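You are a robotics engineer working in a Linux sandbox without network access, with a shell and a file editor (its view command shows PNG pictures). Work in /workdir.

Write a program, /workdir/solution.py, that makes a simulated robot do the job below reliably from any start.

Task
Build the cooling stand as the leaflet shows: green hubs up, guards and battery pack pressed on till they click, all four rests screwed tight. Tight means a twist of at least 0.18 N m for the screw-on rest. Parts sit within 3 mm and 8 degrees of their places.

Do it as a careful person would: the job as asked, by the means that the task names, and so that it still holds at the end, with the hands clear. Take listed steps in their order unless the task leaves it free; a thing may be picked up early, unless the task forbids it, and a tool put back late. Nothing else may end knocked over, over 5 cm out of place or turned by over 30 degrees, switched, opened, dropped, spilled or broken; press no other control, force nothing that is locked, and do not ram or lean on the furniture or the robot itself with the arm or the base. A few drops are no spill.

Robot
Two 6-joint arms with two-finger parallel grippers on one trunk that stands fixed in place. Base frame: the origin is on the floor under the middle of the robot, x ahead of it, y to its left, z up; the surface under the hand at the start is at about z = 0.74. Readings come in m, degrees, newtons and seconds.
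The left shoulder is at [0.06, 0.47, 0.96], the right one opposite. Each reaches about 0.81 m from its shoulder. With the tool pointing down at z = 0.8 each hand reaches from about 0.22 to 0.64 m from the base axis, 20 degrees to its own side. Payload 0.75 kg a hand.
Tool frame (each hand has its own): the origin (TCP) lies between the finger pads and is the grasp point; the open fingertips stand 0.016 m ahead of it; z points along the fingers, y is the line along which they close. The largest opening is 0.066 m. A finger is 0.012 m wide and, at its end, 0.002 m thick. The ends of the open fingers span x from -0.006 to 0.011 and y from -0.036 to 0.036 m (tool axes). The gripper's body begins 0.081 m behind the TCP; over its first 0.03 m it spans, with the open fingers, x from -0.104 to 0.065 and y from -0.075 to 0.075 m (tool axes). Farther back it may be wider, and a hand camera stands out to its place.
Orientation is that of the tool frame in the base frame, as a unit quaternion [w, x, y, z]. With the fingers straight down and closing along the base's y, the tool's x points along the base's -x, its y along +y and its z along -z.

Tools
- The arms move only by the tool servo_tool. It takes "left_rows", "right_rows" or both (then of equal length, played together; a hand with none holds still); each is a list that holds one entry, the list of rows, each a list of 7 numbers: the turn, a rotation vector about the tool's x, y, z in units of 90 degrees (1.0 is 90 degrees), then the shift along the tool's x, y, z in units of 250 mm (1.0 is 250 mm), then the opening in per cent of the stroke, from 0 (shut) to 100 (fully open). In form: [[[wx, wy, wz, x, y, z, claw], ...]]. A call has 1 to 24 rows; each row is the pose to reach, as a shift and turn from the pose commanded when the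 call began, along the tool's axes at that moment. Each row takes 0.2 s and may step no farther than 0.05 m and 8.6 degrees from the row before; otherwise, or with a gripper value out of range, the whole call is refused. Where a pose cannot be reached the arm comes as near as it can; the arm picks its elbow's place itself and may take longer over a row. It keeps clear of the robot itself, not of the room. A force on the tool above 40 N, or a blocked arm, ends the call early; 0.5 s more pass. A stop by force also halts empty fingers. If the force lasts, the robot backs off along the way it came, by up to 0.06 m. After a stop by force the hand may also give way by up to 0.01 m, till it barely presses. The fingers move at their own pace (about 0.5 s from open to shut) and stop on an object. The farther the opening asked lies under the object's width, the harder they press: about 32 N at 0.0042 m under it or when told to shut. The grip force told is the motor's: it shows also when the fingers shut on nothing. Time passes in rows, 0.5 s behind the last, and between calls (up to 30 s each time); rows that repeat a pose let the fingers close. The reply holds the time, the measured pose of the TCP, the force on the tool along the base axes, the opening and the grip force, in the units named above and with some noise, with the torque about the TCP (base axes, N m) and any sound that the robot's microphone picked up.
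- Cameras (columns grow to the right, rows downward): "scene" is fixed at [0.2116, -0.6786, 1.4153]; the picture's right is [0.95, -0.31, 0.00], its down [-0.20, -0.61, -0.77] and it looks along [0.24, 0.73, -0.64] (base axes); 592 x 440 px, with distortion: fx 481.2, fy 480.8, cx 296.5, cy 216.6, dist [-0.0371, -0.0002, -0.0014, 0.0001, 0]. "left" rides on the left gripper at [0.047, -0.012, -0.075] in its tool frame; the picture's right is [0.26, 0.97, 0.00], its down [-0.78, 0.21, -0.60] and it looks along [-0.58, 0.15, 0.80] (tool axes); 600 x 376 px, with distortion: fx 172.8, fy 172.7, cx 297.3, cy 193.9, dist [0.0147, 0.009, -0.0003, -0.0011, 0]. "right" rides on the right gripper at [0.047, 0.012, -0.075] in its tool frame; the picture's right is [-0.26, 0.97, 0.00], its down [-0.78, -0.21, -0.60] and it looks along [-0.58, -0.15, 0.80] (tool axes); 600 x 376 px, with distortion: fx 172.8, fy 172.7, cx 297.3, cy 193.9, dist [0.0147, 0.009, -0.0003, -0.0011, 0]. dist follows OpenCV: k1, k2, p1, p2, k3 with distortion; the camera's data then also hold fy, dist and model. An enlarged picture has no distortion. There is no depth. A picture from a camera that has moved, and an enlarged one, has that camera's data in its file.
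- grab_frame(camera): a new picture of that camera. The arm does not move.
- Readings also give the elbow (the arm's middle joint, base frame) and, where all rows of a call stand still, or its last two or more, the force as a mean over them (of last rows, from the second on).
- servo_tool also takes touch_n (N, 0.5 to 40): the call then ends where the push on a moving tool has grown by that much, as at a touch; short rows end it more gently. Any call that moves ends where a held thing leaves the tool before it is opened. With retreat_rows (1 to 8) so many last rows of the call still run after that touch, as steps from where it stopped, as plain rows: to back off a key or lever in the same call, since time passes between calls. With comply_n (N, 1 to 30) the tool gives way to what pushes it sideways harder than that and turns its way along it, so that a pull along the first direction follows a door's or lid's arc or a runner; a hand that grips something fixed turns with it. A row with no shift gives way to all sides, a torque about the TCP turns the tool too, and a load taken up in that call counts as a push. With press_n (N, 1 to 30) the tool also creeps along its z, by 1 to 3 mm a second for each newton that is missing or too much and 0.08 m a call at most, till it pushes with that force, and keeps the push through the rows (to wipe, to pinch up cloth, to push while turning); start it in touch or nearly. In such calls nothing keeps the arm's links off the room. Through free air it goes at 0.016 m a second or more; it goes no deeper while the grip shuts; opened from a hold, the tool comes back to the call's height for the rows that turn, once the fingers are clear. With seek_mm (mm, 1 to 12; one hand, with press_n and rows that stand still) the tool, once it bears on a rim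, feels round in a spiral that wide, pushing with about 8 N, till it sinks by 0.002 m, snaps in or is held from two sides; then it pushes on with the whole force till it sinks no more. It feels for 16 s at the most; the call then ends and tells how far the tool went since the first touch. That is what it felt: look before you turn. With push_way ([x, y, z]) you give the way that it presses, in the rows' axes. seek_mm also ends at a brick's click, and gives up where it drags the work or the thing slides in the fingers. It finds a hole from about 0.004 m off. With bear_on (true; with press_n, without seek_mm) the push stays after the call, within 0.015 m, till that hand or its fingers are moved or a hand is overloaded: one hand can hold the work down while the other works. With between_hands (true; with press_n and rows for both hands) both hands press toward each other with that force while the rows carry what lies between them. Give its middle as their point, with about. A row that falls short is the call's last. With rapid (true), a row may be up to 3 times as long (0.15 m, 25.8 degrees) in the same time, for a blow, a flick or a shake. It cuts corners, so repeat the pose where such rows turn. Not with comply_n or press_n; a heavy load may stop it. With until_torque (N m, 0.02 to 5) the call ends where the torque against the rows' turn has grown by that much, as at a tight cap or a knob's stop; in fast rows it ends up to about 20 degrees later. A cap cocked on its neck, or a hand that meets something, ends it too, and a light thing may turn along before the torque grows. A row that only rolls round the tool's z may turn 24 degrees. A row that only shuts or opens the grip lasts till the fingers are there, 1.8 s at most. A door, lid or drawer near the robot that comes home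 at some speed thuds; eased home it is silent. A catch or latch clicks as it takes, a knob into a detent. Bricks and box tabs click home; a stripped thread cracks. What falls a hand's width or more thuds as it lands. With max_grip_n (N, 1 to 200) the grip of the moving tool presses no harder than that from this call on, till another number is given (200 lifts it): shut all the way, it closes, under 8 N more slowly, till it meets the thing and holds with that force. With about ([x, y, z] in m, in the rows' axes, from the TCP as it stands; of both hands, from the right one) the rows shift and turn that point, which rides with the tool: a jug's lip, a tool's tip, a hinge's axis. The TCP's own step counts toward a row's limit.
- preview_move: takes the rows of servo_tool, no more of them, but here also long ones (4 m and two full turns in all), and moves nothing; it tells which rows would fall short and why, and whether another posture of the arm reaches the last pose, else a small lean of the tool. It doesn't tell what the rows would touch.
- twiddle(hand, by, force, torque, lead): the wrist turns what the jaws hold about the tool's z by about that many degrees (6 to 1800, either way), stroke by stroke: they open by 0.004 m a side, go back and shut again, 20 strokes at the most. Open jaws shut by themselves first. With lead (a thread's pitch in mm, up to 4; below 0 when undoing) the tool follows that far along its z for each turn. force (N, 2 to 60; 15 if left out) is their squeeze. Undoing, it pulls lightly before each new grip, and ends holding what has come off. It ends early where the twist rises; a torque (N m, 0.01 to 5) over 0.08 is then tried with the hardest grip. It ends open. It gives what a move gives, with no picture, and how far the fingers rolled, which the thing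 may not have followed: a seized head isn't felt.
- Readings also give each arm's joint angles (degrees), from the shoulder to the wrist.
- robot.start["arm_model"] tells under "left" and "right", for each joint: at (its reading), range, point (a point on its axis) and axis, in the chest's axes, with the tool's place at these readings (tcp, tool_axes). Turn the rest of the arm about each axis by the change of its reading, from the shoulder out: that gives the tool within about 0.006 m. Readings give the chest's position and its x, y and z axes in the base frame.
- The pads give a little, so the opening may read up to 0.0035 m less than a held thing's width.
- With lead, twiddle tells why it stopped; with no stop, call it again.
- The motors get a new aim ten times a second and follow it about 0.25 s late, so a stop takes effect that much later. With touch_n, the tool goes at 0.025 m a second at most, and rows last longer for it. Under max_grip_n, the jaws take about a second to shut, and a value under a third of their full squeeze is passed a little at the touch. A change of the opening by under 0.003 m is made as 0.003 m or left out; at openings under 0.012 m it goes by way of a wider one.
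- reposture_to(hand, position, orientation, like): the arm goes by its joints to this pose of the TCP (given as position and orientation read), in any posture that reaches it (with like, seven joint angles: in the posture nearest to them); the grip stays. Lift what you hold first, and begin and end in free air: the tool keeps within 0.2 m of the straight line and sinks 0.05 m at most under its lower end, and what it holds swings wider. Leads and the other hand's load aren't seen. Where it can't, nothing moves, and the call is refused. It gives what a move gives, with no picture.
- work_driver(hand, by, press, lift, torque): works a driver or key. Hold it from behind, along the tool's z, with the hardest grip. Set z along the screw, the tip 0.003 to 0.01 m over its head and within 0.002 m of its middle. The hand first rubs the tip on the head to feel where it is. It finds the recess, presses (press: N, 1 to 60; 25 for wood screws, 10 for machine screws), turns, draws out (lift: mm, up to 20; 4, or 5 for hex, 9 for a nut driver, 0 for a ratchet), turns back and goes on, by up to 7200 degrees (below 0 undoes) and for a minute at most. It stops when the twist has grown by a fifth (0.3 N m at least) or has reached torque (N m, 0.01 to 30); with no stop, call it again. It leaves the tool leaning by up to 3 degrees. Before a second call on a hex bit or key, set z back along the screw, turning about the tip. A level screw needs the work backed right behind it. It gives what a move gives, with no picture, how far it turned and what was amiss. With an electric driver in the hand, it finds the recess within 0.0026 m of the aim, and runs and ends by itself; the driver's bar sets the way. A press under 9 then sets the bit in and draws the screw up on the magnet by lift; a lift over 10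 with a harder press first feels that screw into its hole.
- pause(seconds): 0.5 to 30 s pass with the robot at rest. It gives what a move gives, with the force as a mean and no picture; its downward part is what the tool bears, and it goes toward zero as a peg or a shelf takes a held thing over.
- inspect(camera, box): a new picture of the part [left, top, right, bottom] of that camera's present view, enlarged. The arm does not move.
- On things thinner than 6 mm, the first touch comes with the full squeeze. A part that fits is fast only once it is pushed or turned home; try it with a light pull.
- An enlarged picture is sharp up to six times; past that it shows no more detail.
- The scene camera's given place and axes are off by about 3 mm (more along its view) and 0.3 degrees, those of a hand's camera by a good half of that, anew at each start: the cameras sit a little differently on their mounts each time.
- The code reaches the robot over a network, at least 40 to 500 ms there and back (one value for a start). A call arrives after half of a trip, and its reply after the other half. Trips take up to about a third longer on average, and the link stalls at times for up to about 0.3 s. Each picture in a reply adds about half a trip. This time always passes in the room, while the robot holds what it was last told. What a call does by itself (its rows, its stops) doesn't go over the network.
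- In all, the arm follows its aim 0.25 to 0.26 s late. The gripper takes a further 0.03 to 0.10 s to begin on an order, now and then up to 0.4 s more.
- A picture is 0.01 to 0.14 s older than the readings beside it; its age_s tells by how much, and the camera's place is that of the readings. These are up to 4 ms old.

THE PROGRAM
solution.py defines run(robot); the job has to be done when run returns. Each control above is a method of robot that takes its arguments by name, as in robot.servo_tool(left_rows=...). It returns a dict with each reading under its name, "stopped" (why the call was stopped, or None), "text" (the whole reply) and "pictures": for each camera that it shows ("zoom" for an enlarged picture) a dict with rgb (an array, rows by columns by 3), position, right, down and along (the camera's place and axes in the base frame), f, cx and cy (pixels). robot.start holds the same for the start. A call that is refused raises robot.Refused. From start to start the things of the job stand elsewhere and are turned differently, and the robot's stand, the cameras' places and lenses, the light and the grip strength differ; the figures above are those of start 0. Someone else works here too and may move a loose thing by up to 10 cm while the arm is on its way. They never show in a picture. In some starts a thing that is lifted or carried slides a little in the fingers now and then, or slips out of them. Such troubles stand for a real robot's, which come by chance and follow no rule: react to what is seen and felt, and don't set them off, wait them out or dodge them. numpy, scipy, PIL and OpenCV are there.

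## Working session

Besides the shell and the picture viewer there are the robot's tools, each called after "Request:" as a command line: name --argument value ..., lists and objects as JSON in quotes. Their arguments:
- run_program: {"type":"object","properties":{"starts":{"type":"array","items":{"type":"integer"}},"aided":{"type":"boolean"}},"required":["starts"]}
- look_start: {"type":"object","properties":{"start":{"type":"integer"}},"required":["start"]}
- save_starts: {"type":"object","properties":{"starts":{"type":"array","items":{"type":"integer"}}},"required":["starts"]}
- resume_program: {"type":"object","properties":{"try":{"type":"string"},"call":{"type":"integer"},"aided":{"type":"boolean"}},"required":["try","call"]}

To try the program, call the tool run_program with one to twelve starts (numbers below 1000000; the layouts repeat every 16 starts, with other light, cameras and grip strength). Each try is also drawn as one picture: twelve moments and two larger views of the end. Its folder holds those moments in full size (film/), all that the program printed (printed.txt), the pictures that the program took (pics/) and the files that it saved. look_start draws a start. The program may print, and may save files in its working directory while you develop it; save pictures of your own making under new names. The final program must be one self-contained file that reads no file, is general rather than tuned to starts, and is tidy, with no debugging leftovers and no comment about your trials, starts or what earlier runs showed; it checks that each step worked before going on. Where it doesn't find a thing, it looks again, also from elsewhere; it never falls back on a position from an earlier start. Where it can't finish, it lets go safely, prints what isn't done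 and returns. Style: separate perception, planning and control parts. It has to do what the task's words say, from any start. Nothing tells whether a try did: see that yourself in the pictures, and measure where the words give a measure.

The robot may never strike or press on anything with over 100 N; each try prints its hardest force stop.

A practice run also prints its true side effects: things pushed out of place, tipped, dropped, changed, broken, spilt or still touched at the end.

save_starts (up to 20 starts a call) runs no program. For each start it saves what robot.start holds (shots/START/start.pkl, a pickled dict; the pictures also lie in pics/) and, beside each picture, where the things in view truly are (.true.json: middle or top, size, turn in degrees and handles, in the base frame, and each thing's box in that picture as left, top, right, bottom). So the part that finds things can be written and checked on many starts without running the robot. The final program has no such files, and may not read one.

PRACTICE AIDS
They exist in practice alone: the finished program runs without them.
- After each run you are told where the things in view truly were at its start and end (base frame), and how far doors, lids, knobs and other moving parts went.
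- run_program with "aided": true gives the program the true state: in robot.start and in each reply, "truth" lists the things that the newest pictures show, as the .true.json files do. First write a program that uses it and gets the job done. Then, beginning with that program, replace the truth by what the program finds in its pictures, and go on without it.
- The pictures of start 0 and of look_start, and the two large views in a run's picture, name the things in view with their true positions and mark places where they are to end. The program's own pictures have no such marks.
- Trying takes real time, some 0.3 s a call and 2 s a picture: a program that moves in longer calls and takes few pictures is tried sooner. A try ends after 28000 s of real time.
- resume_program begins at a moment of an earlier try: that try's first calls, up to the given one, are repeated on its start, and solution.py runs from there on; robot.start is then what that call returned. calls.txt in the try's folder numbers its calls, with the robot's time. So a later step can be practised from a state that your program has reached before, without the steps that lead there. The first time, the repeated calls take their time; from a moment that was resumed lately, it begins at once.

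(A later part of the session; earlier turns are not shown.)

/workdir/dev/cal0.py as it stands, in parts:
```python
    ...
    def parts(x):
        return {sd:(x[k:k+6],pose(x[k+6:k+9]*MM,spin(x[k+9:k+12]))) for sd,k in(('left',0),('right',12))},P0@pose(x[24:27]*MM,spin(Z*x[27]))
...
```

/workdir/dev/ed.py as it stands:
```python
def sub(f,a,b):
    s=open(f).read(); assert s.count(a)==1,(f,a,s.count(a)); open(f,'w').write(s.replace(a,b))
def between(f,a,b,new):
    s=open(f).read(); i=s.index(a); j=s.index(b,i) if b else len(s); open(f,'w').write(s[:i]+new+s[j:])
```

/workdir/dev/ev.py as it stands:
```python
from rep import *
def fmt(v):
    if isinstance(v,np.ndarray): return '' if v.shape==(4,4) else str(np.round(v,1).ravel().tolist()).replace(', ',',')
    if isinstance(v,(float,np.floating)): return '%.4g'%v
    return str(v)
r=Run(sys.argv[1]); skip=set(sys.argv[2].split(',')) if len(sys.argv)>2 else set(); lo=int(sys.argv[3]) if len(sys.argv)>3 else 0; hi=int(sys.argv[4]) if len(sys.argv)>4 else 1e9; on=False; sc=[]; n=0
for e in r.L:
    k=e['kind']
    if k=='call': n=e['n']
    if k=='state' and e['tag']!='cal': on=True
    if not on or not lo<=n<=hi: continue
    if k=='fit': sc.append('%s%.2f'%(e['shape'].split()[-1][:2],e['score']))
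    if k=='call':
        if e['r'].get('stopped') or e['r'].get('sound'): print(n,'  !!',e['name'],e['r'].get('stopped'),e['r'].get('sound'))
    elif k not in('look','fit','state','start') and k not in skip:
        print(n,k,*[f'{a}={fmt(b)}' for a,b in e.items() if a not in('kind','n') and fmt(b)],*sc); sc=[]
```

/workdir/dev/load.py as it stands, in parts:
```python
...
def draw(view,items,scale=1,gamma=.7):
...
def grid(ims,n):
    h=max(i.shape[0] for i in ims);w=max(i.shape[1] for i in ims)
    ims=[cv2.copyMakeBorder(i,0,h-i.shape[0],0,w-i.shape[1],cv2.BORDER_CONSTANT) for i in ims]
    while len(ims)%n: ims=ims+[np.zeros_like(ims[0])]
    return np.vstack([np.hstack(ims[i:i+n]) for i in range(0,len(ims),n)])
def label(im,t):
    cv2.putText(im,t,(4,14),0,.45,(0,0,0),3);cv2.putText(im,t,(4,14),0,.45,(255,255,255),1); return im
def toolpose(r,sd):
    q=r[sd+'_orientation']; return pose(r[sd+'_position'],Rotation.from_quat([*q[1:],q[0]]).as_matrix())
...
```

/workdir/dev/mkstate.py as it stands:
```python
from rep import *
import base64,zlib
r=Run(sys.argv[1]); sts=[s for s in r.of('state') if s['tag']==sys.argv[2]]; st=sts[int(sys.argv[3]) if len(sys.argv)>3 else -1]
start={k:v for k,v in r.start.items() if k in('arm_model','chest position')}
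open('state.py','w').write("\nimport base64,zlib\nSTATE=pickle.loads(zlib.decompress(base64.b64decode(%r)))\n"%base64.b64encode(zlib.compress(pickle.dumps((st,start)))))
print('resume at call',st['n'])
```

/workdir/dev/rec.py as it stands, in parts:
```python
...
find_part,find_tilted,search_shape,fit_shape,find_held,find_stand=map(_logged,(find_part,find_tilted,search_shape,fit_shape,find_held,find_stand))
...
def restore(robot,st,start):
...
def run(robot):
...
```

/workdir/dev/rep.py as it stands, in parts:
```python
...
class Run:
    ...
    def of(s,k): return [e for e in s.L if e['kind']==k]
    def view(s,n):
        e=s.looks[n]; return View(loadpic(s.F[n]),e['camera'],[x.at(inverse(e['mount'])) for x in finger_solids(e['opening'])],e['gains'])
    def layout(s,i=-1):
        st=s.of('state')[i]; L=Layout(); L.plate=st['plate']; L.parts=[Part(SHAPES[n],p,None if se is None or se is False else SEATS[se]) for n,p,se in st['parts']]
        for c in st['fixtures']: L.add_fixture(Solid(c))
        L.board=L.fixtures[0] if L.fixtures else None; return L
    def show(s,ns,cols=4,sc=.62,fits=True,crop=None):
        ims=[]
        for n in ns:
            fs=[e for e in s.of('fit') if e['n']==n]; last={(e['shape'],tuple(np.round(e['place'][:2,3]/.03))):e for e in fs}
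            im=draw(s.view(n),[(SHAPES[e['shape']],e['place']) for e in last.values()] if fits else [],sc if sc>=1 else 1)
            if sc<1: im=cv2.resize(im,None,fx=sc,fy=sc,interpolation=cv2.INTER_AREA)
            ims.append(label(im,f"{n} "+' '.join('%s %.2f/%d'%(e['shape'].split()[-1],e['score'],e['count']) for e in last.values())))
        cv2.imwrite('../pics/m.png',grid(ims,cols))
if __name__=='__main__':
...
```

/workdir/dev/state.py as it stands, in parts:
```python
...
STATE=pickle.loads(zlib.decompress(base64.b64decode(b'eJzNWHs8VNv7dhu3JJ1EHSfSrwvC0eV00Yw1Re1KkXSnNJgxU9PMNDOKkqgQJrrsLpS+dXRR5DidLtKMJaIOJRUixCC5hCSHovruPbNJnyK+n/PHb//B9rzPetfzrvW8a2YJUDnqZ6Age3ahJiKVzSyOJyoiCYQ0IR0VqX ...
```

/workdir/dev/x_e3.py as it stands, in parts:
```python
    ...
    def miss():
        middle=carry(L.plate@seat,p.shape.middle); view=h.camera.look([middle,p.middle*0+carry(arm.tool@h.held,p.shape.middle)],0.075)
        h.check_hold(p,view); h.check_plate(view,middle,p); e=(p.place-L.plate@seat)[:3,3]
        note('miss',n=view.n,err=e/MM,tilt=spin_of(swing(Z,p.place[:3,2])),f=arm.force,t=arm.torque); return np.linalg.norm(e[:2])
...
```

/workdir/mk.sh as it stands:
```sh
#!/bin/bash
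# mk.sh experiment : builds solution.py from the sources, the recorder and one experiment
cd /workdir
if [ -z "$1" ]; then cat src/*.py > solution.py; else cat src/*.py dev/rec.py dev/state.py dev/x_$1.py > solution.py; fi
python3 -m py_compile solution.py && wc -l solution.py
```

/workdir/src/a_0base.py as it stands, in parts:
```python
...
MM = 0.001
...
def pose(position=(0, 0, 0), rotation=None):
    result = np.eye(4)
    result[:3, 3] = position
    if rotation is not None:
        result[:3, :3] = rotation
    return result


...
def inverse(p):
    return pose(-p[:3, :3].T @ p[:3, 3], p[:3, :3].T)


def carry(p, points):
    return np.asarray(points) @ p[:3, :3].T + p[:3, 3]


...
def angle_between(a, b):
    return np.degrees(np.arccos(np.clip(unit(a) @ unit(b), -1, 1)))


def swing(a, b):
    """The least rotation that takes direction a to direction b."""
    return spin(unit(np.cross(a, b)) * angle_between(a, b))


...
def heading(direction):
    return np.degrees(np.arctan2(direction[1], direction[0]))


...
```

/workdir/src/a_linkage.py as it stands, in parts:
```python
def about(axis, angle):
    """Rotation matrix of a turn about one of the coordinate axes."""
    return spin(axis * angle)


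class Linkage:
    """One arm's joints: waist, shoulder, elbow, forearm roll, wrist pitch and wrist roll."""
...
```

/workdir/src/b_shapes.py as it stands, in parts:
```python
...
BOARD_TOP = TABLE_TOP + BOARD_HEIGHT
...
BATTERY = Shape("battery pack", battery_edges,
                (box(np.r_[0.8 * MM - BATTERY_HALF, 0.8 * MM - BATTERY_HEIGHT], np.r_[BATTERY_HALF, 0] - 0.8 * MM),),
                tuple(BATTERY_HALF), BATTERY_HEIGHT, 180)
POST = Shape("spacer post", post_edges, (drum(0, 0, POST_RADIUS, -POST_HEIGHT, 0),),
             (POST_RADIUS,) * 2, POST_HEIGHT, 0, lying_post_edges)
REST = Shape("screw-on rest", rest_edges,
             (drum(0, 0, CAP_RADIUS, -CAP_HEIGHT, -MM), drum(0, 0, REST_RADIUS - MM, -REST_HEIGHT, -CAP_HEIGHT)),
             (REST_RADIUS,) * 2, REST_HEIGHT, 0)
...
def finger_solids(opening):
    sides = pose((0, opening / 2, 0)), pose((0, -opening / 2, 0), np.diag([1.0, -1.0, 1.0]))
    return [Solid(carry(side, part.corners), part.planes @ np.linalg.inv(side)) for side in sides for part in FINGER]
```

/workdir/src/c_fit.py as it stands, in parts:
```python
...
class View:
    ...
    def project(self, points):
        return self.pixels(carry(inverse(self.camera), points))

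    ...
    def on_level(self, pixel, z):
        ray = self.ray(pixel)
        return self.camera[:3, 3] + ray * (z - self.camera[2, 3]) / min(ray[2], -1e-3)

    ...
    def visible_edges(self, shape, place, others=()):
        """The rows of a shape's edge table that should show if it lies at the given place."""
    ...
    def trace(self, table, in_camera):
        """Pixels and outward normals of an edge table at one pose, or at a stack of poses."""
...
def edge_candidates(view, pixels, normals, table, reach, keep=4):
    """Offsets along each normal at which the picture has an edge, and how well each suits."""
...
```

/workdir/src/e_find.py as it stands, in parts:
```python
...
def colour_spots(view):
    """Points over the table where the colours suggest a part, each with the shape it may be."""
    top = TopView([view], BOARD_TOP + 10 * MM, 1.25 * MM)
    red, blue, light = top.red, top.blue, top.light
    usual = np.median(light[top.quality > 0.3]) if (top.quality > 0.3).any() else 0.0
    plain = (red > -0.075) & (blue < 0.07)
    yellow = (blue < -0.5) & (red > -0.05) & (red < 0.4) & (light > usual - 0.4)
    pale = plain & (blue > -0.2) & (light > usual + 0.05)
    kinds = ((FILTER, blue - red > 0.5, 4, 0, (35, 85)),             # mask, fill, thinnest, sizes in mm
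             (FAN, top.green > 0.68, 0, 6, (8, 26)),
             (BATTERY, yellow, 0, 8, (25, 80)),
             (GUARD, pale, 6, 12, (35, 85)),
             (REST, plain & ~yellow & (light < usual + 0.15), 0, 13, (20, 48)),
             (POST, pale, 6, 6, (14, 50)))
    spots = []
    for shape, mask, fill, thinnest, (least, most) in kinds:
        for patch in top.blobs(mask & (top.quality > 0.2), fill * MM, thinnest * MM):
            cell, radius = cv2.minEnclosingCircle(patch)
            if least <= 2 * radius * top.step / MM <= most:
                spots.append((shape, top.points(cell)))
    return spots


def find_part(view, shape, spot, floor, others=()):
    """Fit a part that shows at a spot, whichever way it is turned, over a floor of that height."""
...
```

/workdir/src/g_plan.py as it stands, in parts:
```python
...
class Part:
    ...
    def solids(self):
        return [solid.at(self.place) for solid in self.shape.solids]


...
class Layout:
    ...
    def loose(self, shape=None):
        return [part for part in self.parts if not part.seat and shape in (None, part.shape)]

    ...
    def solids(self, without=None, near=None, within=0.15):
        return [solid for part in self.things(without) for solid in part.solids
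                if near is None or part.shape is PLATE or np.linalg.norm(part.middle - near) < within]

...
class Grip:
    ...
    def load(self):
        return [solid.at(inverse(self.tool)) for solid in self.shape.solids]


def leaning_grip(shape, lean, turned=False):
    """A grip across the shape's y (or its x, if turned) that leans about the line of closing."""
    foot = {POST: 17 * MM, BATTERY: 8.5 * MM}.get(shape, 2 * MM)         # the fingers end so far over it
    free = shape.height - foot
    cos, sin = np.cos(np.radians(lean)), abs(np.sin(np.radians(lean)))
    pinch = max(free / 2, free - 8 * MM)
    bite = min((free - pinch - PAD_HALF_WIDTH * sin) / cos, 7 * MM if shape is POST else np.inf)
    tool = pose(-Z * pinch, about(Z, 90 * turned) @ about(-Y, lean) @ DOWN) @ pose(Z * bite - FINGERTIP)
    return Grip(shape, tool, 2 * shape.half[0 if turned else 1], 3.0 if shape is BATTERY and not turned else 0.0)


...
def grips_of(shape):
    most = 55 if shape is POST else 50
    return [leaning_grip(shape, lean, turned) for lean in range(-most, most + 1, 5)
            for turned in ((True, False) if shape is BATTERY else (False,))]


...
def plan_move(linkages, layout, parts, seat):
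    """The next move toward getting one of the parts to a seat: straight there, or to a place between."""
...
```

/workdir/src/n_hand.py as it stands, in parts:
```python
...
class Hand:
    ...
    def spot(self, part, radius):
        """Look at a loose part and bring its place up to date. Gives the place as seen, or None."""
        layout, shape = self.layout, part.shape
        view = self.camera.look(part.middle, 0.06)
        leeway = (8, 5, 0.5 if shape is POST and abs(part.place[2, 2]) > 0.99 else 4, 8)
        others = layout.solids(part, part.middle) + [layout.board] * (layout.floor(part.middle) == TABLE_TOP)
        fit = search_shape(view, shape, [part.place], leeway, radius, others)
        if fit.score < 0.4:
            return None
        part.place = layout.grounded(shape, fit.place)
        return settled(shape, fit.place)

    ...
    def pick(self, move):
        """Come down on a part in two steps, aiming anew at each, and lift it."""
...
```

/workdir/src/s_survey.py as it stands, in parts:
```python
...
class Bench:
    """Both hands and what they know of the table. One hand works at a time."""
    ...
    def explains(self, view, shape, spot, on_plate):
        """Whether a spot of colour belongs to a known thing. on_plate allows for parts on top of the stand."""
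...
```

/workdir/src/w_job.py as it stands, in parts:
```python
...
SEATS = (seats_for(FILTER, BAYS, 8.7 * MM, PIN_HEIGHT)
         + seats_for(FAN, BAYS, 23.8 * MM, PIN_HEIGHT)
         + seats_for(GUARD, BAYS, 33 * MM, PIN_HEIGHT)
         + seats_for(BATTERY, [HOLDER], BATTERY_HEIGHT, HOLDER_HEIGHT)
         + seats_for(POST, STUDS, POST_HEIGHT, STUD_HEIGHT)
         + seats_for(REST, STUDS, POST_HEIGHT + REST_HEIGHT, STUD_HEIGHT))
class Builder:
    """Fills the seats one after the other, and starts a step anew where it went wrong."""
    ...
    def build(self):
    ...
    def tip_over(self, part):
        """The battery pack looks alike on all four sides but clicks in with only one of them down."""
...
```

Request:
resume_program --try "030_start10" --call 421 --aided true

```text
start 10: the program ran to its end; ended at 986 s after 188 calls; force stops 4, the hardest at 43 N; side effects: none; picture: runs/031_start10/film.png
truly, at the start (base frame, m): stand plate middle [0.525, 0.05, 0.784], turned -90.0 degrees; dust filter middle [0.395, 0.204, 0.756], turned -63.0 degrees; quiet case fan middle [0.548, 0.466, 0.756], turned 117.0 degrees; dust filter middle [0.365, 0.081, 0.756], turned -156.0 degrees; quiet case fan middle [0.435, 0.3, 0.759], turned 169.0 degrees; dust filter middle [0.373, -0.093, 0.756], turned -52.0 degrees; quiet case fan middle [0.676, 0.384, 0.747], turned 24.0 degrees; spacer post middle [0.403, -0.21, 0.771], turned 80.0 degrees; spacer post middle [0.339, -0.021, 0.771], turned -55.0 degrees; spacer post middle [0.652, -0.228, 0.759], turned 76.0 degrees; spacer post middle [0.52, -0.233, 0.771], turned -107.0 degrees; finger guard middle [0.35, 0.499, 0.744], turned 16.0 degrees; finger guard middle [0.579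, 0.303, 0.756], turned -161.0 degrees; finger guard middle [0.575, 0.385, 0.756], turned -90.0 degrees; screw-on rest middle [0.564, -0.165, 0.76], turned -56.0 degrees; screw-on rest middle [0.352, -0.241, 0.76], turned -25.0 degrees
truly, at the end (base frame, m): stand plate middle [0.525, 0.05, 0.784], turned -90.0 degrees; dust filter middle [0.55, 0.05, 0.772], turned 90.0 degrees; quiet case fan middle [0.55, -0.028, 0.784], turned 0.0 degrees; dust filter middle [0.549, 0.128, 0.772], turned -90.0 degrees; quiet case fan middle [0.549, 0.128, 0.784], turned 180.0 degrees; dust filter middle [0.55, -0.027, 0.772], turned 0.0 degrees; quiet case fan middle [0.55, 0.05, 0.784], turned 0.0 degrees; spacer post middle [0.403, -0.21, 0.771], turned 80.0 degrees; spacer post middle [0.339, -0.021, 0.771], turned -55.0 degrees; spacer post middle [0.652, -0.228, 0.759], turned 76.0 degrees; spacer post middle [0.52, -0.233, 0.771], turned -107.0 degrees; finger guard middle [0.549, 0.05, 0.797], turned -180.0 degrees; finger guard middle [0.549, -0.028, 0.797], turned 89.0 degrees; finger guard middle [0.549, 0.128, 0.797], turned -90.0 degrees; screw-on rest middle [0.564, -0.165, 0.76], turned -56.0 degrees; screw-on rest middle [0.352, -0.241, 0.76], turned -25.0 degrees
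battery pack: it did not click
battery pack: it did not click
battery pack: it did not click
done 9 clock None
Traceback (most recent call last):
  File "solution.py", line 2157, in run
  File "solution.py", line 2168, in experiment
  File "solution.py", line 1976, in build
<run_path>.Setback: a battery pack could not be fitted
```

```bash
cd /workdir/dev && python3 ev.py 031_start10 x | cut -c1-130 | grep -v "miss err" ; python3 ev.py 031_start10 x | grep -B1 "setback" | cut -c1-150
```

```text
0 plan shape=battery pack side=left final=True cost=0.8118 at=[401.2,88.6,761.7] lean=10 q=[-42.4,55.4,51.9,-8.0,66.0,50.0]
9 picked opening=0.0209 err=[-0.7,0.8,-1.1] pa0.89 pa0.89
23 probe below=0.4099 miss=0.4073
25 probe below=0.3756 miss=0.3873
33 probe below=-0.4781 miss=2.556
35 probe below=-0.6856 miss=2.514
47 probe below=-0.691 miss=3.105
49 probe below=-0.8498 miss=3.466
61 probe below=5.531 miss=0.5502
62 press F=8 f=[2.8,-4.6,17.8]
63 press F=12 f=[4.6,-4.6,25.7]
64 press F=15 f=[-8.8,6.5,28.0]
65 press F=18 f=[4.3,-2.8,37.2]
66   !! servo_tool stopped in row 2 (left hand): the force on the tool passed its limit at 41 N (the readings are from after the s
67 setback why=it did not click
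76 plan shape=battery pack side=right final=False cost=6.55 at=[402.9,87.3,761.7] lean=40 q=[66.9,54.4,67.5,-37.5,78.3,-53.5] pa0.
84 picked opening=0.0549 err=[-0.1,-0.2,-0.3] pa0.95 pa0.87
92 plan shape=battery pack side=right final=False cost=6.736 at=[370.1,-80.7,762.5] lean=40 q=[66.9,54.4,67.5,-37.5,78.3,-53.5] pa
99 picked opening=0.0549 err=[0.5,0.4,0.6] pa0.89 pa0.86
107 plan shape=battery pack side=left final=True cost=4.651 at=[370.7,-81.2,762.5] lean=20 q=[-50.0,50.6,63.3,18.8,54.5,-59.7] pa0
113 picked opening=0.0549 err=[0.3,-0.4,-0.6] pa0.97 pa0.94
123 probe below=5.732 miss=0.8761
124 press F=8 f=[1.4,-1.4,17.6]
125 press F=12 f=[-3.2,4.1,25.5]
126 press F=15 f=[3.9,-2.9,33.8]
127 press F=18 f=[-5.9,6.9,35.8]
128   !! servo_tool stopped in row 2 (left hand): the force on the tool passed its limit at 41 N (the readings are from after the 
129 setback why=it did not click
138 plan shape=battery pack side=left final=False cost=6.706 at=[400.0,89.3,761.7] lean=40 q=[-65.0,48.0,81.2,46.0,17.8,119.8] pa0
146 picked opening=0.0549 err=[0.1,-0.0,0.5] pa0.96 pa0.92
154 plan shape=battery pack side=left final=True cost=5.51 at=[369.9,-82.8,762.5] lean=20 q=[-50.5,49.9,65.2,19.2,53.6,119.3] pa0.
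162 picked opening=0.055 err=[0.4,-0.1,0.7] pa0.97 pa0.89
172 probe below=4.764 miss=0.7145
173 press F=8 f=[-1.0,1.5,15.4]
174 press F=12 f=[11.3,-11.7,24.3]
175 press F=15 f=[3.9,-3.1,30.5]
176 press F=18 f=[9.1,-9.0,34.0]
177   !! servo_tool stopped in row 2 (left hand): the force on the tool passed its limit at 43 N (the readings are from after the 
178 setback why=it did not click
67 miss err=[-0.1,-0.1,0.7,0.2,0.1,0.8] tilt=[0.7,-0.8,0.0] f=[4.1,-4.3,4.1] pa0.83 pl0.88
67 setback why=it did not click
--
129 miss err=[0.9,0.3,0.4,0.8,0.3,0.7] tilt=[-0.4,-0.1,0.0] f=[-4.4,3.5,3.5] pa0.97 pl0.64
129 setback why=it did not click
--
178 miss err=[0.3,0.1,0.7,0.4,0.2,0.4] tilt=[-0.0,-0.7,0.0] f=[-4.8,4.5,2.0] pa0.84 pl0.91
178 setback why=it did not click
```

```bash
cd /workdir/dev && cat > t3.py <<'E'
from rep import *
for d in sorted(glob.glob('../runs/02[06-9]_*')+glob.glob('../runs/03*')):
    r=Run(os.path.basename(d)); out=[]; t=None; shape=None; t0=None
    for e in r.L:
        if e['kind'] in('call','start'):
            for x in e['r'].get('truth') or []:
                if 'batt' in x['name']: t=x; t0=t0 or x
        if e['kind']=='plan': 
            shape=e['shape']
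            if shape==BATTERY.name and t: out.append('[%.0f'%t['yaw']+' h%.0f]'%(np.diff(t['foot_top_z'])[0]*1000))
        if e['kind']=='press' and shape==BATTERY.name and (e['heard'] or e['F']==18): out.append('%s@%d yaw%.0f'%(e['heard'] or 'NO',e['F'],t['yaw'] if t else 999))
    print(os.path.basename(d),*out)
print(t)
E
python3 t3.py
```

```text
020_start0Traceback (most recent call last):
  File "/workdir/dev/t3.py", line 11, in <module>
    if e['kind']=='press' and shape==BATTERY.name and (e['heard'] or e['F']==18): out.append('%s@%d yaw%.0f'%(e['heard'] or 'NO',e['F'],t['yaw'] if t else 999))
                                                       ~^^^^^^^^^
KeyError: 'heard'
```

```bash
cd /workdir/dev && sed -i "s/02\[06-9\]/02[6-9]/" t3.py && python3 t3.py | cut -c1-400
```

```text
026_start2 snap@12 yaw999
027_start1 snap@12 yaw999
027_start10
027_start11 snap@12 yaw999
027_start12 snap@12 yaw999
027_start13 snap@12 yaw999
027_start15
027_start4 snap@8 yaw999
027_start5 snap@12 yaw999
027_start6 snap@12 yaw999
027_start7 snap@12 yaw999
027_start8 snap@12 yaw999
027_start9 snap@8 yaw999
028_start10
029_start10 snap@12 yaw999
030_start10 NO@18 yaw999 NO@18 yaw999
031_start10 NO@18 yaw999 NO@18 yaw999 NO@18 yaw999
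None
```

```bash
cd /workdir/dev && cat > t4.py <<'E'
from rep import *
def track(R,run,hi=1e9):
    r=Run(run); held=None
    for e in r.L:
        if e['kind']=='press' and (e['heard'] or e['F']==18): print('   press',e['heard'] or 'NO','axes up',np.round(Rn[2],1),'long',np.round(Rn[:,1],1))
        if e['kind']=='call' and e['n']>hi: break
        if e['kind']=='call' and e['name']=='servo_tool':
            sd=[k for k in e['kw'] if k.endswith('rows')][0][:-5]; claw=e['kw'][sd+'_rows'][0][-1][6]; T=toolpose(e['r'],sd)[:3,:3]
            if claw==0 and held is None: held=T.T@R; print(run[:3],e['n'],'pick op %.1f'%(e['r'][sd+'_opening']*1000),end=' ')
            if held is not None: Rn=T@held
            if claw>0 and held is not None:
                k=np.abs(Rn[2]).argmax(); ax=Rn[:,k]*np.sign(Rn[2,k]); print('release tilt %.0f'%angle_between(ax,Z),end=' '); R=swing(ax,Z)@Rn; held=None; print('up',np.round(R[2]),'long hd %.0f'%heading(R[:,1]))
    return R
R0=about(Z,-44-90)
track(R0,'029_start10'); R=track(R0,'030_start10',66); track(R,'031_start10')
E
python3 t4.py
```

```text
029 7 pick op 20.0 release tilt 3 up [-0. -0.  1.] long hd -43
029 26 pick op 54.9 release tilt 23 up [-1.  0. -0.] long hd -177
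029 42 pick op 54.9    press snap axes up [-1.  0.  0.] long [ 0. -1.  0.]
release tilt 3 up [-1.  0.  0.] long hd -88
030 7 pick op 19.9 release tilt 1 up [ 0. -0.  1.] long hd -44
030 27 pick op 54.9 release tilt 23 up [ 1. -0.  0.] long hd 44
030 42 pick op 54.9    press NO axes up [ 1. -0.  0.] long [ 0.  1. -0.]
release tilt 2 up [ 1. -0. -0.] long hd 45
031 9 pick op 20.9    press NO axes up [1. 0. 0.] long [0. 1. 0.]
release tilt 4 up [ 1. -0.  0.] long hd 134
031 84 pick op 54.9 release tilt 23 up [-0. -0.  1.] long hd -137
031 99 pick op 54.9 release tilt 26 up [-1.  0.  0.] long hd -133
031 113 pick op 54.9    press NO axes up [-1.  0.  0.] long [ 0. -1.  0.]
release tilt 1 up [-1. -0. -0.] long hd -132
031 146 pick op 54.9 release tilt 25 up [-0. -0.  1.] long hd 45
031 162 pick op 55.0    press NO axes up [ 0. -0.  1.] long [-0.  1. -0.]
release tilt 5 up [-0. -0.  1.] long hd -179
```

```bash
cd /workdir/dev && cat > t5.py <<'E'
from rep import *
for run in('029_start10','030_start10','031_start10'):
    r=Run(run)
    for e in r.of('fit'):
        if e['shape']==BATTERY.name and (e['fn']=='search_shape' or abs(e['place'][2,2])<.9):
            v=r.view(e['n']); res=[]
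            for hw,hh in((11,21),(10.5,22)):
                import load; load.BATTERY_HALF=np.array([hw,28])*MM; load.BATTERY_HEIGHT=hh*MM
                f=fit_shape(v,BATTERY,e['place'],(3,3,3,3),4); t=v.visible_edges(BATTERY,f.place); px,n=v.trace(t,inverse(v.camera)@f.place); off,su=edge_candidates(v,px,n,t,3); ok=su[:,0]>.3
                res.append('%.2f'%np.sqrt(np.mean(np.minimum(off[ok,0]**2,4))))
            print(run[:3],e['n'],e['fn'][:6],(carry(e['place'],BATTERY.middle)*1000).round(1),'z',e['place'][:3,2].round(1),*res)
E
python3 t5.py
```

```text
029 3 search [371.6  37.4 757.6] z [-0.   0.1  1. ] 0.68 0.59
029 5 search [372.1  36.6 758.7] z [-0.   0.1  1. ] 0.86 0.94
029 19 search [398.1  91.2 763.9] z [-0.  -0.1  1. ] 0.78 0.62
029 22 search [396.7  90.8 761.7] z [0.  0.1 1. ] 0.76 0.42
029 24 search [396.9  90.4 763.2] z [-0. -0.  1.] 0.49 0.64
029 31 find_h [370.5 -80.2 812.3] z [0.  0.9 0.4] 0.46 0.52
029 37 search [370.4 -75.4 762.4] z [-0.  0.  1.] 0.45 0.37
029 39 search [370.8 -76.  762.3] z [-0.   0.1  1. ] 0.63 0.53
030 3 search [371.7  37.5 757.6] z [-0.1  0.1  1. ] 0.67 0.58
030 5 search [372.4  36.8 759.2] z [-0.  0.  1.] 0.75 0.72
030 19 search [396.   93.4 764.4] z [-0.  -0.1  1. ] 0.74 0.65
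030 23 search [395.7  95.1 762.9] z [-0.1 -0.1  1. ] 0.70 0.50
030 25 search [396.4  95.7 762.7] z [-0. -0.  1.] 0.63 0.81
030 32 find_h [369.3 -81.9 813.4] z [-0.6  0.6  0.4] 0.65 0.75
030 38 search [367.1 -77.5 762.8] z [-0.  0.  1.] 0.43 0.19
030 40 search [367.5 -78.  762.6] z [-0.  0.  1.] 0.58 0.39
030 66 search [401.2  88.6 763.5] z [ 0. -0.  1.] 0.34 0.65
030 69 search [402.1  87.5 762.5] z [-0.  0.  1.] 0.66 0.83
030 71 search [401.7  87.4 762.5] z [ 0. -0.  1.] 0.78 0.62
030 118 search [401.3  88.  762.4] z [0. 0. 1.] 0.55 0.48
031 3 search [401.8  87.2 762. ] z [-0.  0.  1.] 0.54 0.69
031 5 search [401.8  87.3 762.5] z [-0.  0.  1.] 0.54 0.75
031 79 search [403.6  88.6 762.4] z [-0.1 -0.   1. ] 0.48 0.28
031 81 search [404.1  89.  761.9] z [-0. -0.  1.] 0.68 0.60
031 89 find_h [368.6 -79.1 815.7] z [-0.6  0.6  0.4] 0.63 0.85
031 94 search [365.6 -76.4 762.1] z [ 0.1 -0.1  1. ] 0.73 0.45
031 96 search [365.4 -75.9 762.6] z [-0. -0.  1.] 0.60 0.73
031 103 find_h [370.8 -79.9 816.2] z [-0.6  0.6  0.4] 0.64 0.71
031 109 search [367.1 -77.7 762.3] z [-0.  0.  1.] 0.46 0.38
031 111 search [367.5 -78.5 762.2] z [-0.  0.  1.] 0.53 0.44
031 138 search [400.   89.3 761.7] z [ 0. -0.  1.] 0.69 0.96
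031 140 search [400.9  88.3 762. ] z [-0.  0.  1.] 0.47 0.37
031 142 search [401.1  87.9 762. ] z [-0. -0.  1.] 0.57 0.59
031 151 find_h [371.1 -79.9 817.6] z [-0.6  0.7  0.4] 0.55 0.92
031 156 search [366.3 -78.7 763.1] z [ 0.  -0.1  1. ] 0.86 0.89
031 158 search [366.1 -78.8 764. ] z [ 0.  -0.1  1. ] 0.85 0.68
031 188 search [403.2  89.4 762.8] z [-0.   0.1  1. ] 0.80 0.59
```

```bash
cd /workdir/dev && cat > t6.py <<'E'
from rep import *
for run in sys.argv[1:]:
    r=Run(run); shape=None; print(run)
    for e in r.L:
        if e['kind']=='plan': shape=e['shape']
        if e['kind']=='look': lk=e
        if e['kind']=='miss': miss=e
        if e['kind']=='fit' and e['shape']==BATTERY.name: bf=e
        if e['kind']=='call' and e['name']=='servo_tool': c=e
        if shape==BATTERY.name and e['kind']=='press':
            sd=lk['side']; 
            if e['F']==8: z0=[x for x in r.L if x['kind']=='call' and x['n']==lk['n']-1][0]['r'][sd+'_position']; print('\n ',c['n'],'err',(miss['err'].mean(0)).round(1),'tilt',miss['tilt'][:2].round(1),'op %.0f'%(c['r'][sd+'_opening']*1000),end=' ')
            print('F%d:%s%s'%(e['F'],((np.array(c['r'][sd+'_position'])-z0)*1000).round(1),e['heard']),end=' ')
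    print()
E
python3 t6.py 029_start10 030_start10 031_start10 027_start1 027_start8 027_start5 027_start9 | cut -c1-250
```

```text
029_start10

  53 err [ 0.8 -0.   0.4] tilt [ 0.1 -0.2] op 55 F8:[-0.1  0.3 -0.5] F12:[-0.2  0.3 -1.2]snap 
030_start10

  53 err [ 0.6 -0.1  0.6] tilt [-0.2 -0.5] op 55 F8:[ 0.  -0.1 -0.4] F12:[ 0.  -0.1 -0.5] F15:[-0.3 -0.1 -0.4] F18:[-0.3 -0.1 -0.5] 
  104 err [-0.6  0.  -0.2] tilt [-0.1  0.2] op 21 F8:[-0.1  0.  -1.7] F12:[ 0.   0.  -1.9] F15:[ 0.  -0.1 -2.1] F18:[-0.2  0.  -2.4] 
031_start10

  62 err [-0.4  0.3  0.9] tilt [-0. -0.] op 21 F8:[ 0.4 -0.5 -0.4] F12:[ 0.7 -0.6 -0.6] F15:[ 0.5 -0.6 -0.7] F18:[ 0.6 -0.7 -0.9] 
  124 err [0.7 0.4 0.7] tilt [-0.4 -0.4] op 55 F8:[ 0.1  0.  -0.6] F12:[ 0.2  0.  -0.7] F15:[ 0.3 -0.1 -0.8] F18:[ 0.2 -0.1 -0.9] 
  173 err [-0.5  0.5  1.6] tilt [0.4 0.4] op 55 F8:[-0.6 -0.2 -1.2] F12:[ 0.4  0.  -2. ] F15:[ 0.4  0.  -2.2] F18:[-0.1 -0.4 -3.2] 
027_start1

  573 err [-0.1  0.7  0.2] tilt [ 0.4 -0.4] op 21 F8:[ 0.2  0.2 -0.9] F12:[ 0.5  0.3 -2. ]snap 
027_start8

  554 err [ 0.  -0.4  1. ] tilt [-0.3 -0.7] op 21 F8:[ 0.   0.  -1.3] F12:[ 0.1  0.2 -1.9]snap 
027_start5

  352 err [0.5 0.1 0.7] tilt [ 0.5 -1.4] op 21 F8:[-0.1  0.3 -0.8] F12:[-0.1  0.6 -1.8]snap 
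027_start9

  441 err [ 0.3 -0.2  0.6] tilt [ 0.6 -0.3] op 21 F8:[-0.2  0.4 -1.6]snap 
```

```bash
cd /workdir/dev; python3 mkstate.py 031_start10 step 0; cat > x_roll.py <<'E'
def experiment(robot):
    b=restore(robot,*STATE); B=Builder(b); B.done=SEATS[:STATE[0].get('done',0)]; B.SETBACKS=2; B.tips_due=2
    del SEATS[10:]
    B.tip_over(b.layout.loose(BATTERY)[0])
    for g in grips_of(BATTERY): object.__setattr__(g,'cost',g.cost*5)
    B.tip_over=lambda p:None
    try: B.build()
    finally: print('done',len(B.done),'clock',robot.last.get('clock'))
E
cd ..; ./mk.sh roll
```

```text
resume at call 76
2172 solution.py
```

Request:
resume_program --try "031_start10" --call 497 --aided true

```text
start 10: the program ran to its end; ended at 914 s after 69 calls; force stops 1, the hardest at 41 N; side effects: none; picture: runs/032_start10/film.png
truly, at the start (base frame, m): stand plate middle [0.525, 0.05, 0.784], turned -90.0 degrees; dust filter middle [0.395, 0.204, 0.756], turned -63.0 degrees; quiet case fan middle [0.548, 0.466, 0.756], turned 117.0 degrees; dust filter middle [0.365, 0.081, 0.756], turned -156.0 degrees; quiet case fan middle [0.435, 0.3, 0.759], turned 169.0 degrees; dust filter middle [0.373, -0.093, 0.756], turned -52.0 degrees; quiet case fan middle [0.676, 0.384, 0.747], turned 24.0 degrees; spacer post middle [0.403, -0.21, 0.771], turned 80.0 degrees; spacer post middle [0.339, -0.021, 0.771], turned -55.0 degrees; spacer post middle [0.652, -0.228, 0.759], turned 76.0 degrees; spacer post middle [0.52, -0.233, 0.771], turned -107.0 degrees; finger guard middle [0.35, 0.499, 0.744], turned 16.0 degrees; finger guard middle [0.579, 0.303, 0.756], turned -161.0 degrees; finger guard middle [0.575, 0.385, 0.756], turned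 -90.0 degrees; screw-on rest middle [0.564, -0.165, 0.76], turned -56.0 degrees; screw-on rest middle [0.352, -0.241, 0.76], turned -25.0 degrees
truly, at the end (base frame, m): stand plate middle [0.525, 0.05, 0.784], turned -90.0 degrees; dust filter middle [0.55, 0.05, 0.772], turned 90.0 degrees; quiet case fan middle [0.55, -0.028, 0.784], turned 0.0 degrees; dust filter middle [0.549, 0.128, 0.772], turned -90.0 degrees; quiet case fan middle [0.549, 0.128, 0.784], turned 180.0 degrees; dust filter middle [0.55, -0.027, 0.772], turned 0.0 degrees; quiet case fan middle [0.55, 0.05, 0.784], turned 0.0 degrees; spacer post middle [0.403, -0.21, 0.771], turned 80.0 degrees; spacer post middle [0.339, -0.021, 0.771], turned -55.0 degrees; spacer post middle [0.652, -0.228, 0.759], turned 76.0 degrees; spacer post middle [0.52, -0.233, 0.771], turned -107.0 degrees; finger guard middle [0.549, 0.05, 0.797], turned -180.0 degrees; finger guard middle [0.549, -0.028, 0.797], turned 89.0 degrees; finger guard middle [0.549, 0.128, 0.797], turned -90.0 degrees; screw-on rest middle [0.564, -0.165, 0.76], turned -56.0 degrees; screw-on rest middle [0.352, -0.241, 0.76], turned -25.0 degrees
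done 10 clock None
```

```bash
cd /workdir/dev; sed -i '$d' t4.py; echo "R=track(R0,'030_start10',66); R=track(R,'031_start10',76); track(R,'032_start10')" >> t4.py; python3 t4.py | tail -6; python3 t6.py 032_start10; python3 - <<'E'
from rep import *
for run,lo,hi in(('031_start10',122,129),('029_start10',51,55),('030_start10',51,57)):
  r=Run(run)
  for e in r.of('call'):
    if lo<=e['n']<=hi and e['name']=='servo_tool': print(run[:3],e['n'],{k[5:]:np.round(v,4) for k,v in e['r'].items() if k in('left_opening','left_grip_force','left_position','left_torque')},e['r'].get('heard'))
E
```

```text
release tilt 4 up [ 1. -0.  0.] long hd 134
032 8 pick op 55.0 release tilt 20 up [-0. -0.  1.] long hd -137
032 23 pick op 54.9 release tilt 26 up [-1.  0. -0.] long hd -133
032 36 pick op 20.9 release tilt 2 up [-1.  0. -0.] long hd -89
032 51 pick op 20.9    press snap axes up [-1.  0. -0.] long [ 0. -1.  0.]
release tilt 0 up [-1. -0. -0.] long hd -89
032_start10

  64 err [ 0.2 -0.7  0.9] tilt [-0.  0.] op 21 F8:[ 0.1  0.1 -0.4] F12:[-0.2  0.  -1.4]snap 
031 122 {'position': array([0.48, 0.05, 0.79]), 'torque': array([0.24, 0.28, 0.11]), 'opening': np.float64(0.0549), 'grip_force': np.float64(32.8)} None
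031 124 {'position': array([0.48, 0.05, 0.79]), 'torque': array([ 0.05, -0.08,  0.03]), 'opening': np.float64(0.0549), 'grip_force': np.float64(32.7)} None
031 125 {'position': array([0.48, 0.05, 0.79]), 'torque': array([ 0.46, -0.25, -0.03]), 'opening': np.float64(0.0549), 'grip_force': np.float64(33.6)} None
031 126 {'position': array([0.48, 0.05, 0.79]), 'torque': array([0.83, 0.17, 0.11]), 'opening': np.float64(0.0549), 'grip_force': np.float64(32.8)} None
031 127 {'position': array([0.48, 0.05, 0.79]), 'torque': array([ 0.54, -0.24, -0.03]), 'opening': np.float64(0.0549), 'grip_force': np.float64(32.9)} None
031 128 {'position': array([0.48, 0.05, 0.79]), 'torque': array([0.03, 0.13, 0.08]), 'opening': np.float64(0.0549), 'grip_force': np.float64(32.9)} None
029 51 {'position': array([0.48, 0.05, 0.79]), 'torque': array([0.32, 0.16, 0.07]), 'opening': np.float64(0.0549), 'grip_force': np.float64(32.8)} None
029 53 {'position': array([0.48, 0.05, 0.79]), 'torque': array([0.19, 0.07, 0.04]), 'opening': np.float64(0.0549), 'grip_force': np.float64(33.5)} None
029 54 {'position': array([0.48, 0.05, 0.79]), 'torque': array([ 0.96, -0.28,  0.22]), 'opening': np.float64(0.0549), 'grip_force': np.float64(32.9)} snap
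029 55 {'position': array([0.48, 0.05, 0.79]), 'torque': array([ 0.42, -0.17,  0.01]), 'opening': np.float64(0.0549), 'grip_force': np.float64(32.5)} None
030 51 {'position': array([0.48, 0.05, 0.79]), 'torque': array([0.22, 0.  , 0.02]), 'opening': np.float64(0.0549), 'grip_force': np.float64(32.9)} None
030 53 {'position': array([0.48, 0.05, 0.79]), 'torque': array([0.81, 0.18, 0.37]), 'opening': np.float64(0.0549), 'grip_force': np.float64(32.5)} None
030 54 {'position': array([0.48, 0.05, 0.79]), 'torque': array([0.62, 0.05, 0.23]), 'opening': np.float64(0.0549), 'grip_force': np.float64(32.5)} None
030 55 {'position': array([0.48, 0.05, 0.79]), 'torque': array([0.81, 0.02, 0.17]), 'opening': np.float64(0.0549), 'grip_force': np.float64(32.6)} None
030 56 {'position': array([0.48, 0.05, 0.79]), 'torque': array([ 0.67, -0.36,  0.15]), 'opening': np.float64(0.0547), 'grip_force': np.float64(31.8)} None
030 57 {'position': array([0.48, 0.05, 0.79]), 'torque': array([-0.07,  0.02,  0.02]), 'opening': np.float64(0.0549), 'grip_force': np.float64(33.3)} None
```

```bash
cd /workdir/dev && cat > t6.py <<'E'
from rep import *
for run in sys.argv[1:]:
    r=Run(run); shape=None; out=[]
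    for e in r.L:
        if e['kind']=='plan': shape=e['shape']
        if e['kind']=='look': lk=e
        if e['kind']=='fit' and e['shape']=='plate': pz=e['place'][2,3]
        if e['kind']=='call' and e['name']=='servo_tool': c=e
        if shape==BATTERY.name and e['kind']=='press':
            sd=lk['side']
            if e['F']==8:
                z0=[x for x in r.L if x['kind']=='call' and x['n']==lk['n']-1][0]['r'][sd+'_position']; low=carry(lk['tool'],np.vstack([s.corners for s in finger_solids(round(lk['opening'],3))]))[:,2].min()-pz
                out.append('| op%.0f %.1f'%(lk['opening']*1000,low*1000))
            if e['F']<21: out.append('%.1f%s'%((low+c['r'][sd+'_position'][2]-z0[2])*1000,'*'*bool(e['heard'])))
    print(run,*out)
E
python3 t6.py $(cd ../runs; ls -d 02[679]_* 03*) | cut -c1-250
```

```text
026_start2 | op21 9.8 9.0 7.9*
027_start1 | op21 13.7 12.8 11.7*
027_start10 | op20 8.0 7.1 6.7 6.5 6.3 | op20 8.6 6.9 6.8 6.5 6.4 | op20 7.9 7.1 6.7 6.4 6.9 | op20 7.7 7.2 7.1 6.9 7.5 | op20 9.4 7.6 7.5 7.1 6.6 | op20 10.1 7.4 7.3 7.1 7.6 | op20 10.9 7.1 6.8 6.7 7.2
027_start11 | op21 9.0 8.0 7.1*
027_start12 | op21 11.3 9.8 9.0*
027_start13 | op21 9.7 9.2 8.4*
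027_start15
027_start4 | op21 8.3 7.2*
027_start5 | op21 9.5 8.7 7.7*
027_start6 | op21 11.7 10.4 9.5*
027_start7 | op21 9.6 9.0 8.1*
027_start8 | op21 8.8 7.5 6.9*
027_start9 | op21 9.6 8.0*
029_start10 | op55 8.1 7.6 6.9*
030_start10 | op55 7.5 7.1 7.0 7.1 7.0 | op21 7.8 6.1 5.9 5.7 5.4
031_start10 | op21 7.6 7.2 7.0 6.9 6.7 | op55 7.9 7.3 7.2 7.1 7.0 | op55 11.0 9.8 9.0 8.8 7.8
032_start10 | op21 9.8 9.4 8.4*
```

```bash
cd /workdir; sed -i 's/BATTERY: 8.5 \* MM/BATTERY: 11 * MM/' src/g_plan.py; cd dev; python3 mkstate.py 030_start10 step 1; cat > x_roll.py <<'E'
def experiment(robot):
    b=restore(robot,*STATE); B=Builder(b); B.done=SEATS[:STATE[0].get('done',0)]; B.SETBACKS=2
    del SEATS[10:]
    B.tip_over=lambda p:None
    try: B.build()
    finally: print('done',len(B.done),'clock',robot.last.get('clock'))
E
cd ..; ./mk.sh roll
```

```text
resume at call 66
2170 solution.py
```

Request:
resume_program --try "030_start10" --call 421

```text
start 10: the program ran to its end; ended at 815 s after 79 calls; force stops 0; side effects: none; picture: runs/033_start10/film.png
truly, at the start (base frame, m): stand plate middle [0.525, 0.05, 0.784], turned -90.0 degrees; dust filter middle [0.395, 0.204, 0.756], turned -63.0 degrees; quiet case fan middle [0.548, 0.466, 0.756], turned 117.0 degrees; dust filter middle [0.365, 0.081, 0.756], turned -156.0 degrees; quiet case fan middle [0.435, 0.3, 0.759], turned 169.0 degrees; dust filter middle [0.373, -0.093, 0.756], turned -52.0 degrees; quiet case fan middle [0.676, 0.384, 0.747], turned 24.0 degrees; spacer post middle [0.403, -0.21, 0.771], turned 80.0 degrees; spacer post middle [0.339, -0.021, 0.771], turned -55.0 degrees; spacer post middle [0.652, -0.228, 0.759], turned 76.0 degrees; spacer post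 middle [0.52, -0.233, 0.771], turned -107.0 degrees; finger guard middle [0.35, 0.499, 0.744], turned 16.0 degrees; finger guard middle [0.579, 0.303, 0.756], turned -161.0 degrees; finger guard middle [0.575, 0.385, 0.756], turned -90.0 degrees; screw-on rest middle [0.564, -0.165, 0.76], turned -56.0 degrees; screw-on rest middle [0.352, -0.241, 0.76], turned -25.0 degrees
truly, at the end (base frame, m): stand plate middle [0.525, 0.05, 0.784], turned -90.0 degrees; dust filter middle [0.55, 0.05, 0.772], turned 90.0 degrees; quiet case fan middle [0.549, -0.027, 0.784], turned 0.0 degrees; dust filter middle [0.549, 0.128, 0.772], turned -90.0 degrees; quiet case fan middle [0.549, 0.128, 0.784], turned 180.0 degrees; dust filter middle [0.55, -0.027, 0.772], turned 0.0 degrees; quiet case fan middle [0.549, 0.05, 0.784], turned 0.0 degrees; spacer post middle [0.403, -0.21, 0.771], turned 80.0 degrees; spacer post middle [0.339, -0.021, 0.771], turned -55.0 degrees; spacer post middle [0.652, -0.228, 0.759], turned 76.0 degrees; spacer post middle [0.52, -0.233, 0.771], turned -107.0 degrees; finger guard middle [0.549, 0.05, 0.797], turned -180.0 degrees; finger guard middle [0.549, -0.028, 0.797], turned 89.0 degrees; finger guard middle [0.549, 0.128, 0.797], turned -90.0 degrees; screw-on rest middle [0.564, -0.165, 0.76], turned -56.0 degrees; screw-on rest middle [0.352, -0.241, 0.76], turned -25.0 degrees
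battery pack: it did not click
battery pack: it did not click
done 9 clock None
Traceback (most recent call last):
  File "solution.py", line 2157, in run
  File "solution.py", line 2169, in experiment
  File "solution.py", line 1976, in build
<run_path>.Setback: a battery pack could not be fitted
```

```bash
cd /workdir/dev; python3 t6.py 033_start10;  python3 ev.py 033_start10 x | grep -v "^[0-9]* plan" | cut -c1-110 | grep -B1 -E "probe|setback|picked" | grep -v "^--" | head -40
```

```text
033_start10 | op21 11.3 9.0 8.8 8.7 7.7 6.6 | op21 11.9 11.1 10.6 10.5 10.3 8.1
10 picked opening=0.0209 err=[-0.3,1.1,-0.1] pa0.88 pa0.89
26 miss err=[0.0,-0.4,0.3,-0.2,-0.6,1.9] tilt=[2.4,-0.3,0.0] f=[3.2,-2.9,6.3] pa0.75 pl0.88
26 probe below=5.295 miss=0.6119
33 miss err=[0.8,1.9,-2.0,-0.5,1.1,-0.2] tilt=[3.1,-0.7,0.0] f=[-2.1,1.4,5.4] pa0.79 pl0.89
33 setback why=it did not click
49 picked opening=0.0209 err=[0.0,0.1,-0.0] pa0.98 pa0.91
62 miss err=[-0.1,-0.6,1.2,-0.3,-0.7,1.4] tilt=[-0.2,0.0,0.0] f=[-0.2,-0.3,7.5] pa0.90 pl0.72
62 probe below=5.121 miss=0.7866
69 miss err=[-0.3,0.6,-0.5,-0.3,0.6,-0.8] tilt=[0.4,0.1,0.0] f=[1.3,-0.6,2.9] pa0.89 pl0.74
69 setback why=it did not click
```

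```bash
cd /workdir/dev; cat > t7.py <<'E'
from rep import *
r=Run('027_start13'); wide=[n for n,e in r.looks.items() if e['points'] is None and n>480]; print(wide[:30])
ims=[]
for n in wide[:2]+wide[4:5]:
    v=r.view(n); im=draw(v,[],1,.7)
    for s,p in colour_spots(v):
        c=v.project(p).astype(int); cv2.putText(im,s.name.split()[-1][:2],tuple(c),0,.4,(0,0,255),1)
    ims.append(label(im[:300,80:520].copy(),str(n)))
cv2.imwrite('../pics/m.png',grid(ims,3))
E
python3 t7.py
```

```text
[491, 494, 497, 503, 506, 509, 513, 523, 526, 528, 531, 533, 535, 537, 539, 541, 566, 570, 573, 577, 580, 583, 587, 595, 597, 599, 602, 605, 607, 610]
```

View /workdir/pics/m.png

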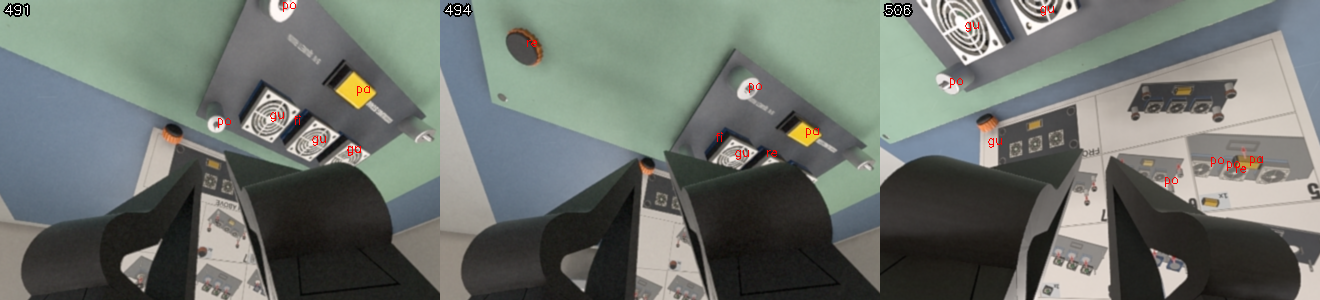

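```bash
cd /workdir; PYTHONPATH=dev python3 - <<'E'
from ed import *
sub('src/e_find.py','''             (POST, pale, 6, 6, (14, 50)))''','''             (REST, (red > 0.4) & (blue < -0.1), 6, 0, (18, 42)),
             (POST, pale, 6, 6, (14, 50)))''')
E
cd dev; cat > t7.py <<'E'
from rep import *
r=Run('027_start13'); wide=[n for n,e in r.looks.items() if e['points'] is None and 480<n<620]
L=[s for s in r.of('state')]; i=[k for k,s in enumerate(L) if s['n']>491][0]; L=r.layout(i)
for n in wide[:20]:
    v=r.view(n); out=[]
    for s,p in colour_spots(v):
        if s is REST and p[0]>.6 and -.2<p[1]<0:
            fit=find_part(v,REST,v.on_level(v.project(p),BOARD_TOP+.008),BOARD_TOP-4*MM,L.solids(near=p))
            class B: layout=L
            out.append((p[:2].round(3),round(fit.score,2),carry(fit.place,REST.middle).round(3),Bench.explains(B,v,REST,p,True)))
    print(n,*out)
print((L.fixtures[1].corners*1000).round()[[0,4]])
import load
p=Part(REST,pose((.643,-.135,.757))); L.parts.append(p); LK={s:Linkage(r.start,s) for s in('right','left')}
for xy in((.635,-.135),(.643,-.135),(.65,-.135),(.64,-.05),(.64,.2)):
    p.place=pose((*xy,.757)); m=plan_move(LK,L,[p],SEATS[14]); print(xy,m and (m.side,m.cost,m.final,angle_between(m.pick[:3,2],-Z)))
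E
python3 t7.py | sed 's/array//g'
```

```text
491 (([ 0.6 , -0.07]), 0.53, ([ 0.61, -0.07,  0.75]), True)
494 (([ 0.6 , -0.07]), 0.38, ([ 0.6 , -0.07,  0.76]), True)
497 (([ 0.6 , -0.08]), 0.45, ([ 0.6 , -0.07,  0.76]), False) (([ 0.6 , -0.07]), 0.44, ([ 0.6 , -0.07,  0.76]), False)
503
506 (([ 0.6 , -0.07]), 0.52, ([ 0.6 , -0.07,  0.76]), True)
509
513
523
526 (([ 0.6 , -0.08]), 0.42, ([ 0.6 , -0.07,  0.76]), False)
528
531
533
535
537
539
541
566 (([ 0.6 , -0.07]), 0.49, ([ 0.61, -0.07,  0.75]), True)
570 (([ 0.6 , -0.07]), 0.0, ([ 0.61, -0.08,  0.77]), True)
573 (([ 0.6 , -0.08]), 0.4, ([ 0.6 , -0.07,  0.76]), True) (([ 0.6 , -0.07]), 0.4, ([ 0.6 , -0.07,  0.76]), True)
577
[[612. 320. 740.]
 [612. -98. 740.]]
(0.635, -0.135) ('right', np.float64(4.849807653125482), True, np.float64(29.999999999999993))
(0.643, -0.135) ('right', np.float64(5.001497521929199), True, np.float64(29.999999999999993))
(0.65, -0.135) ('right', np.float64(5.4107186473869735), True, np.float64(29.999999999999993))
(0.64, -0.05) None
(0.64, 0.2) None
```

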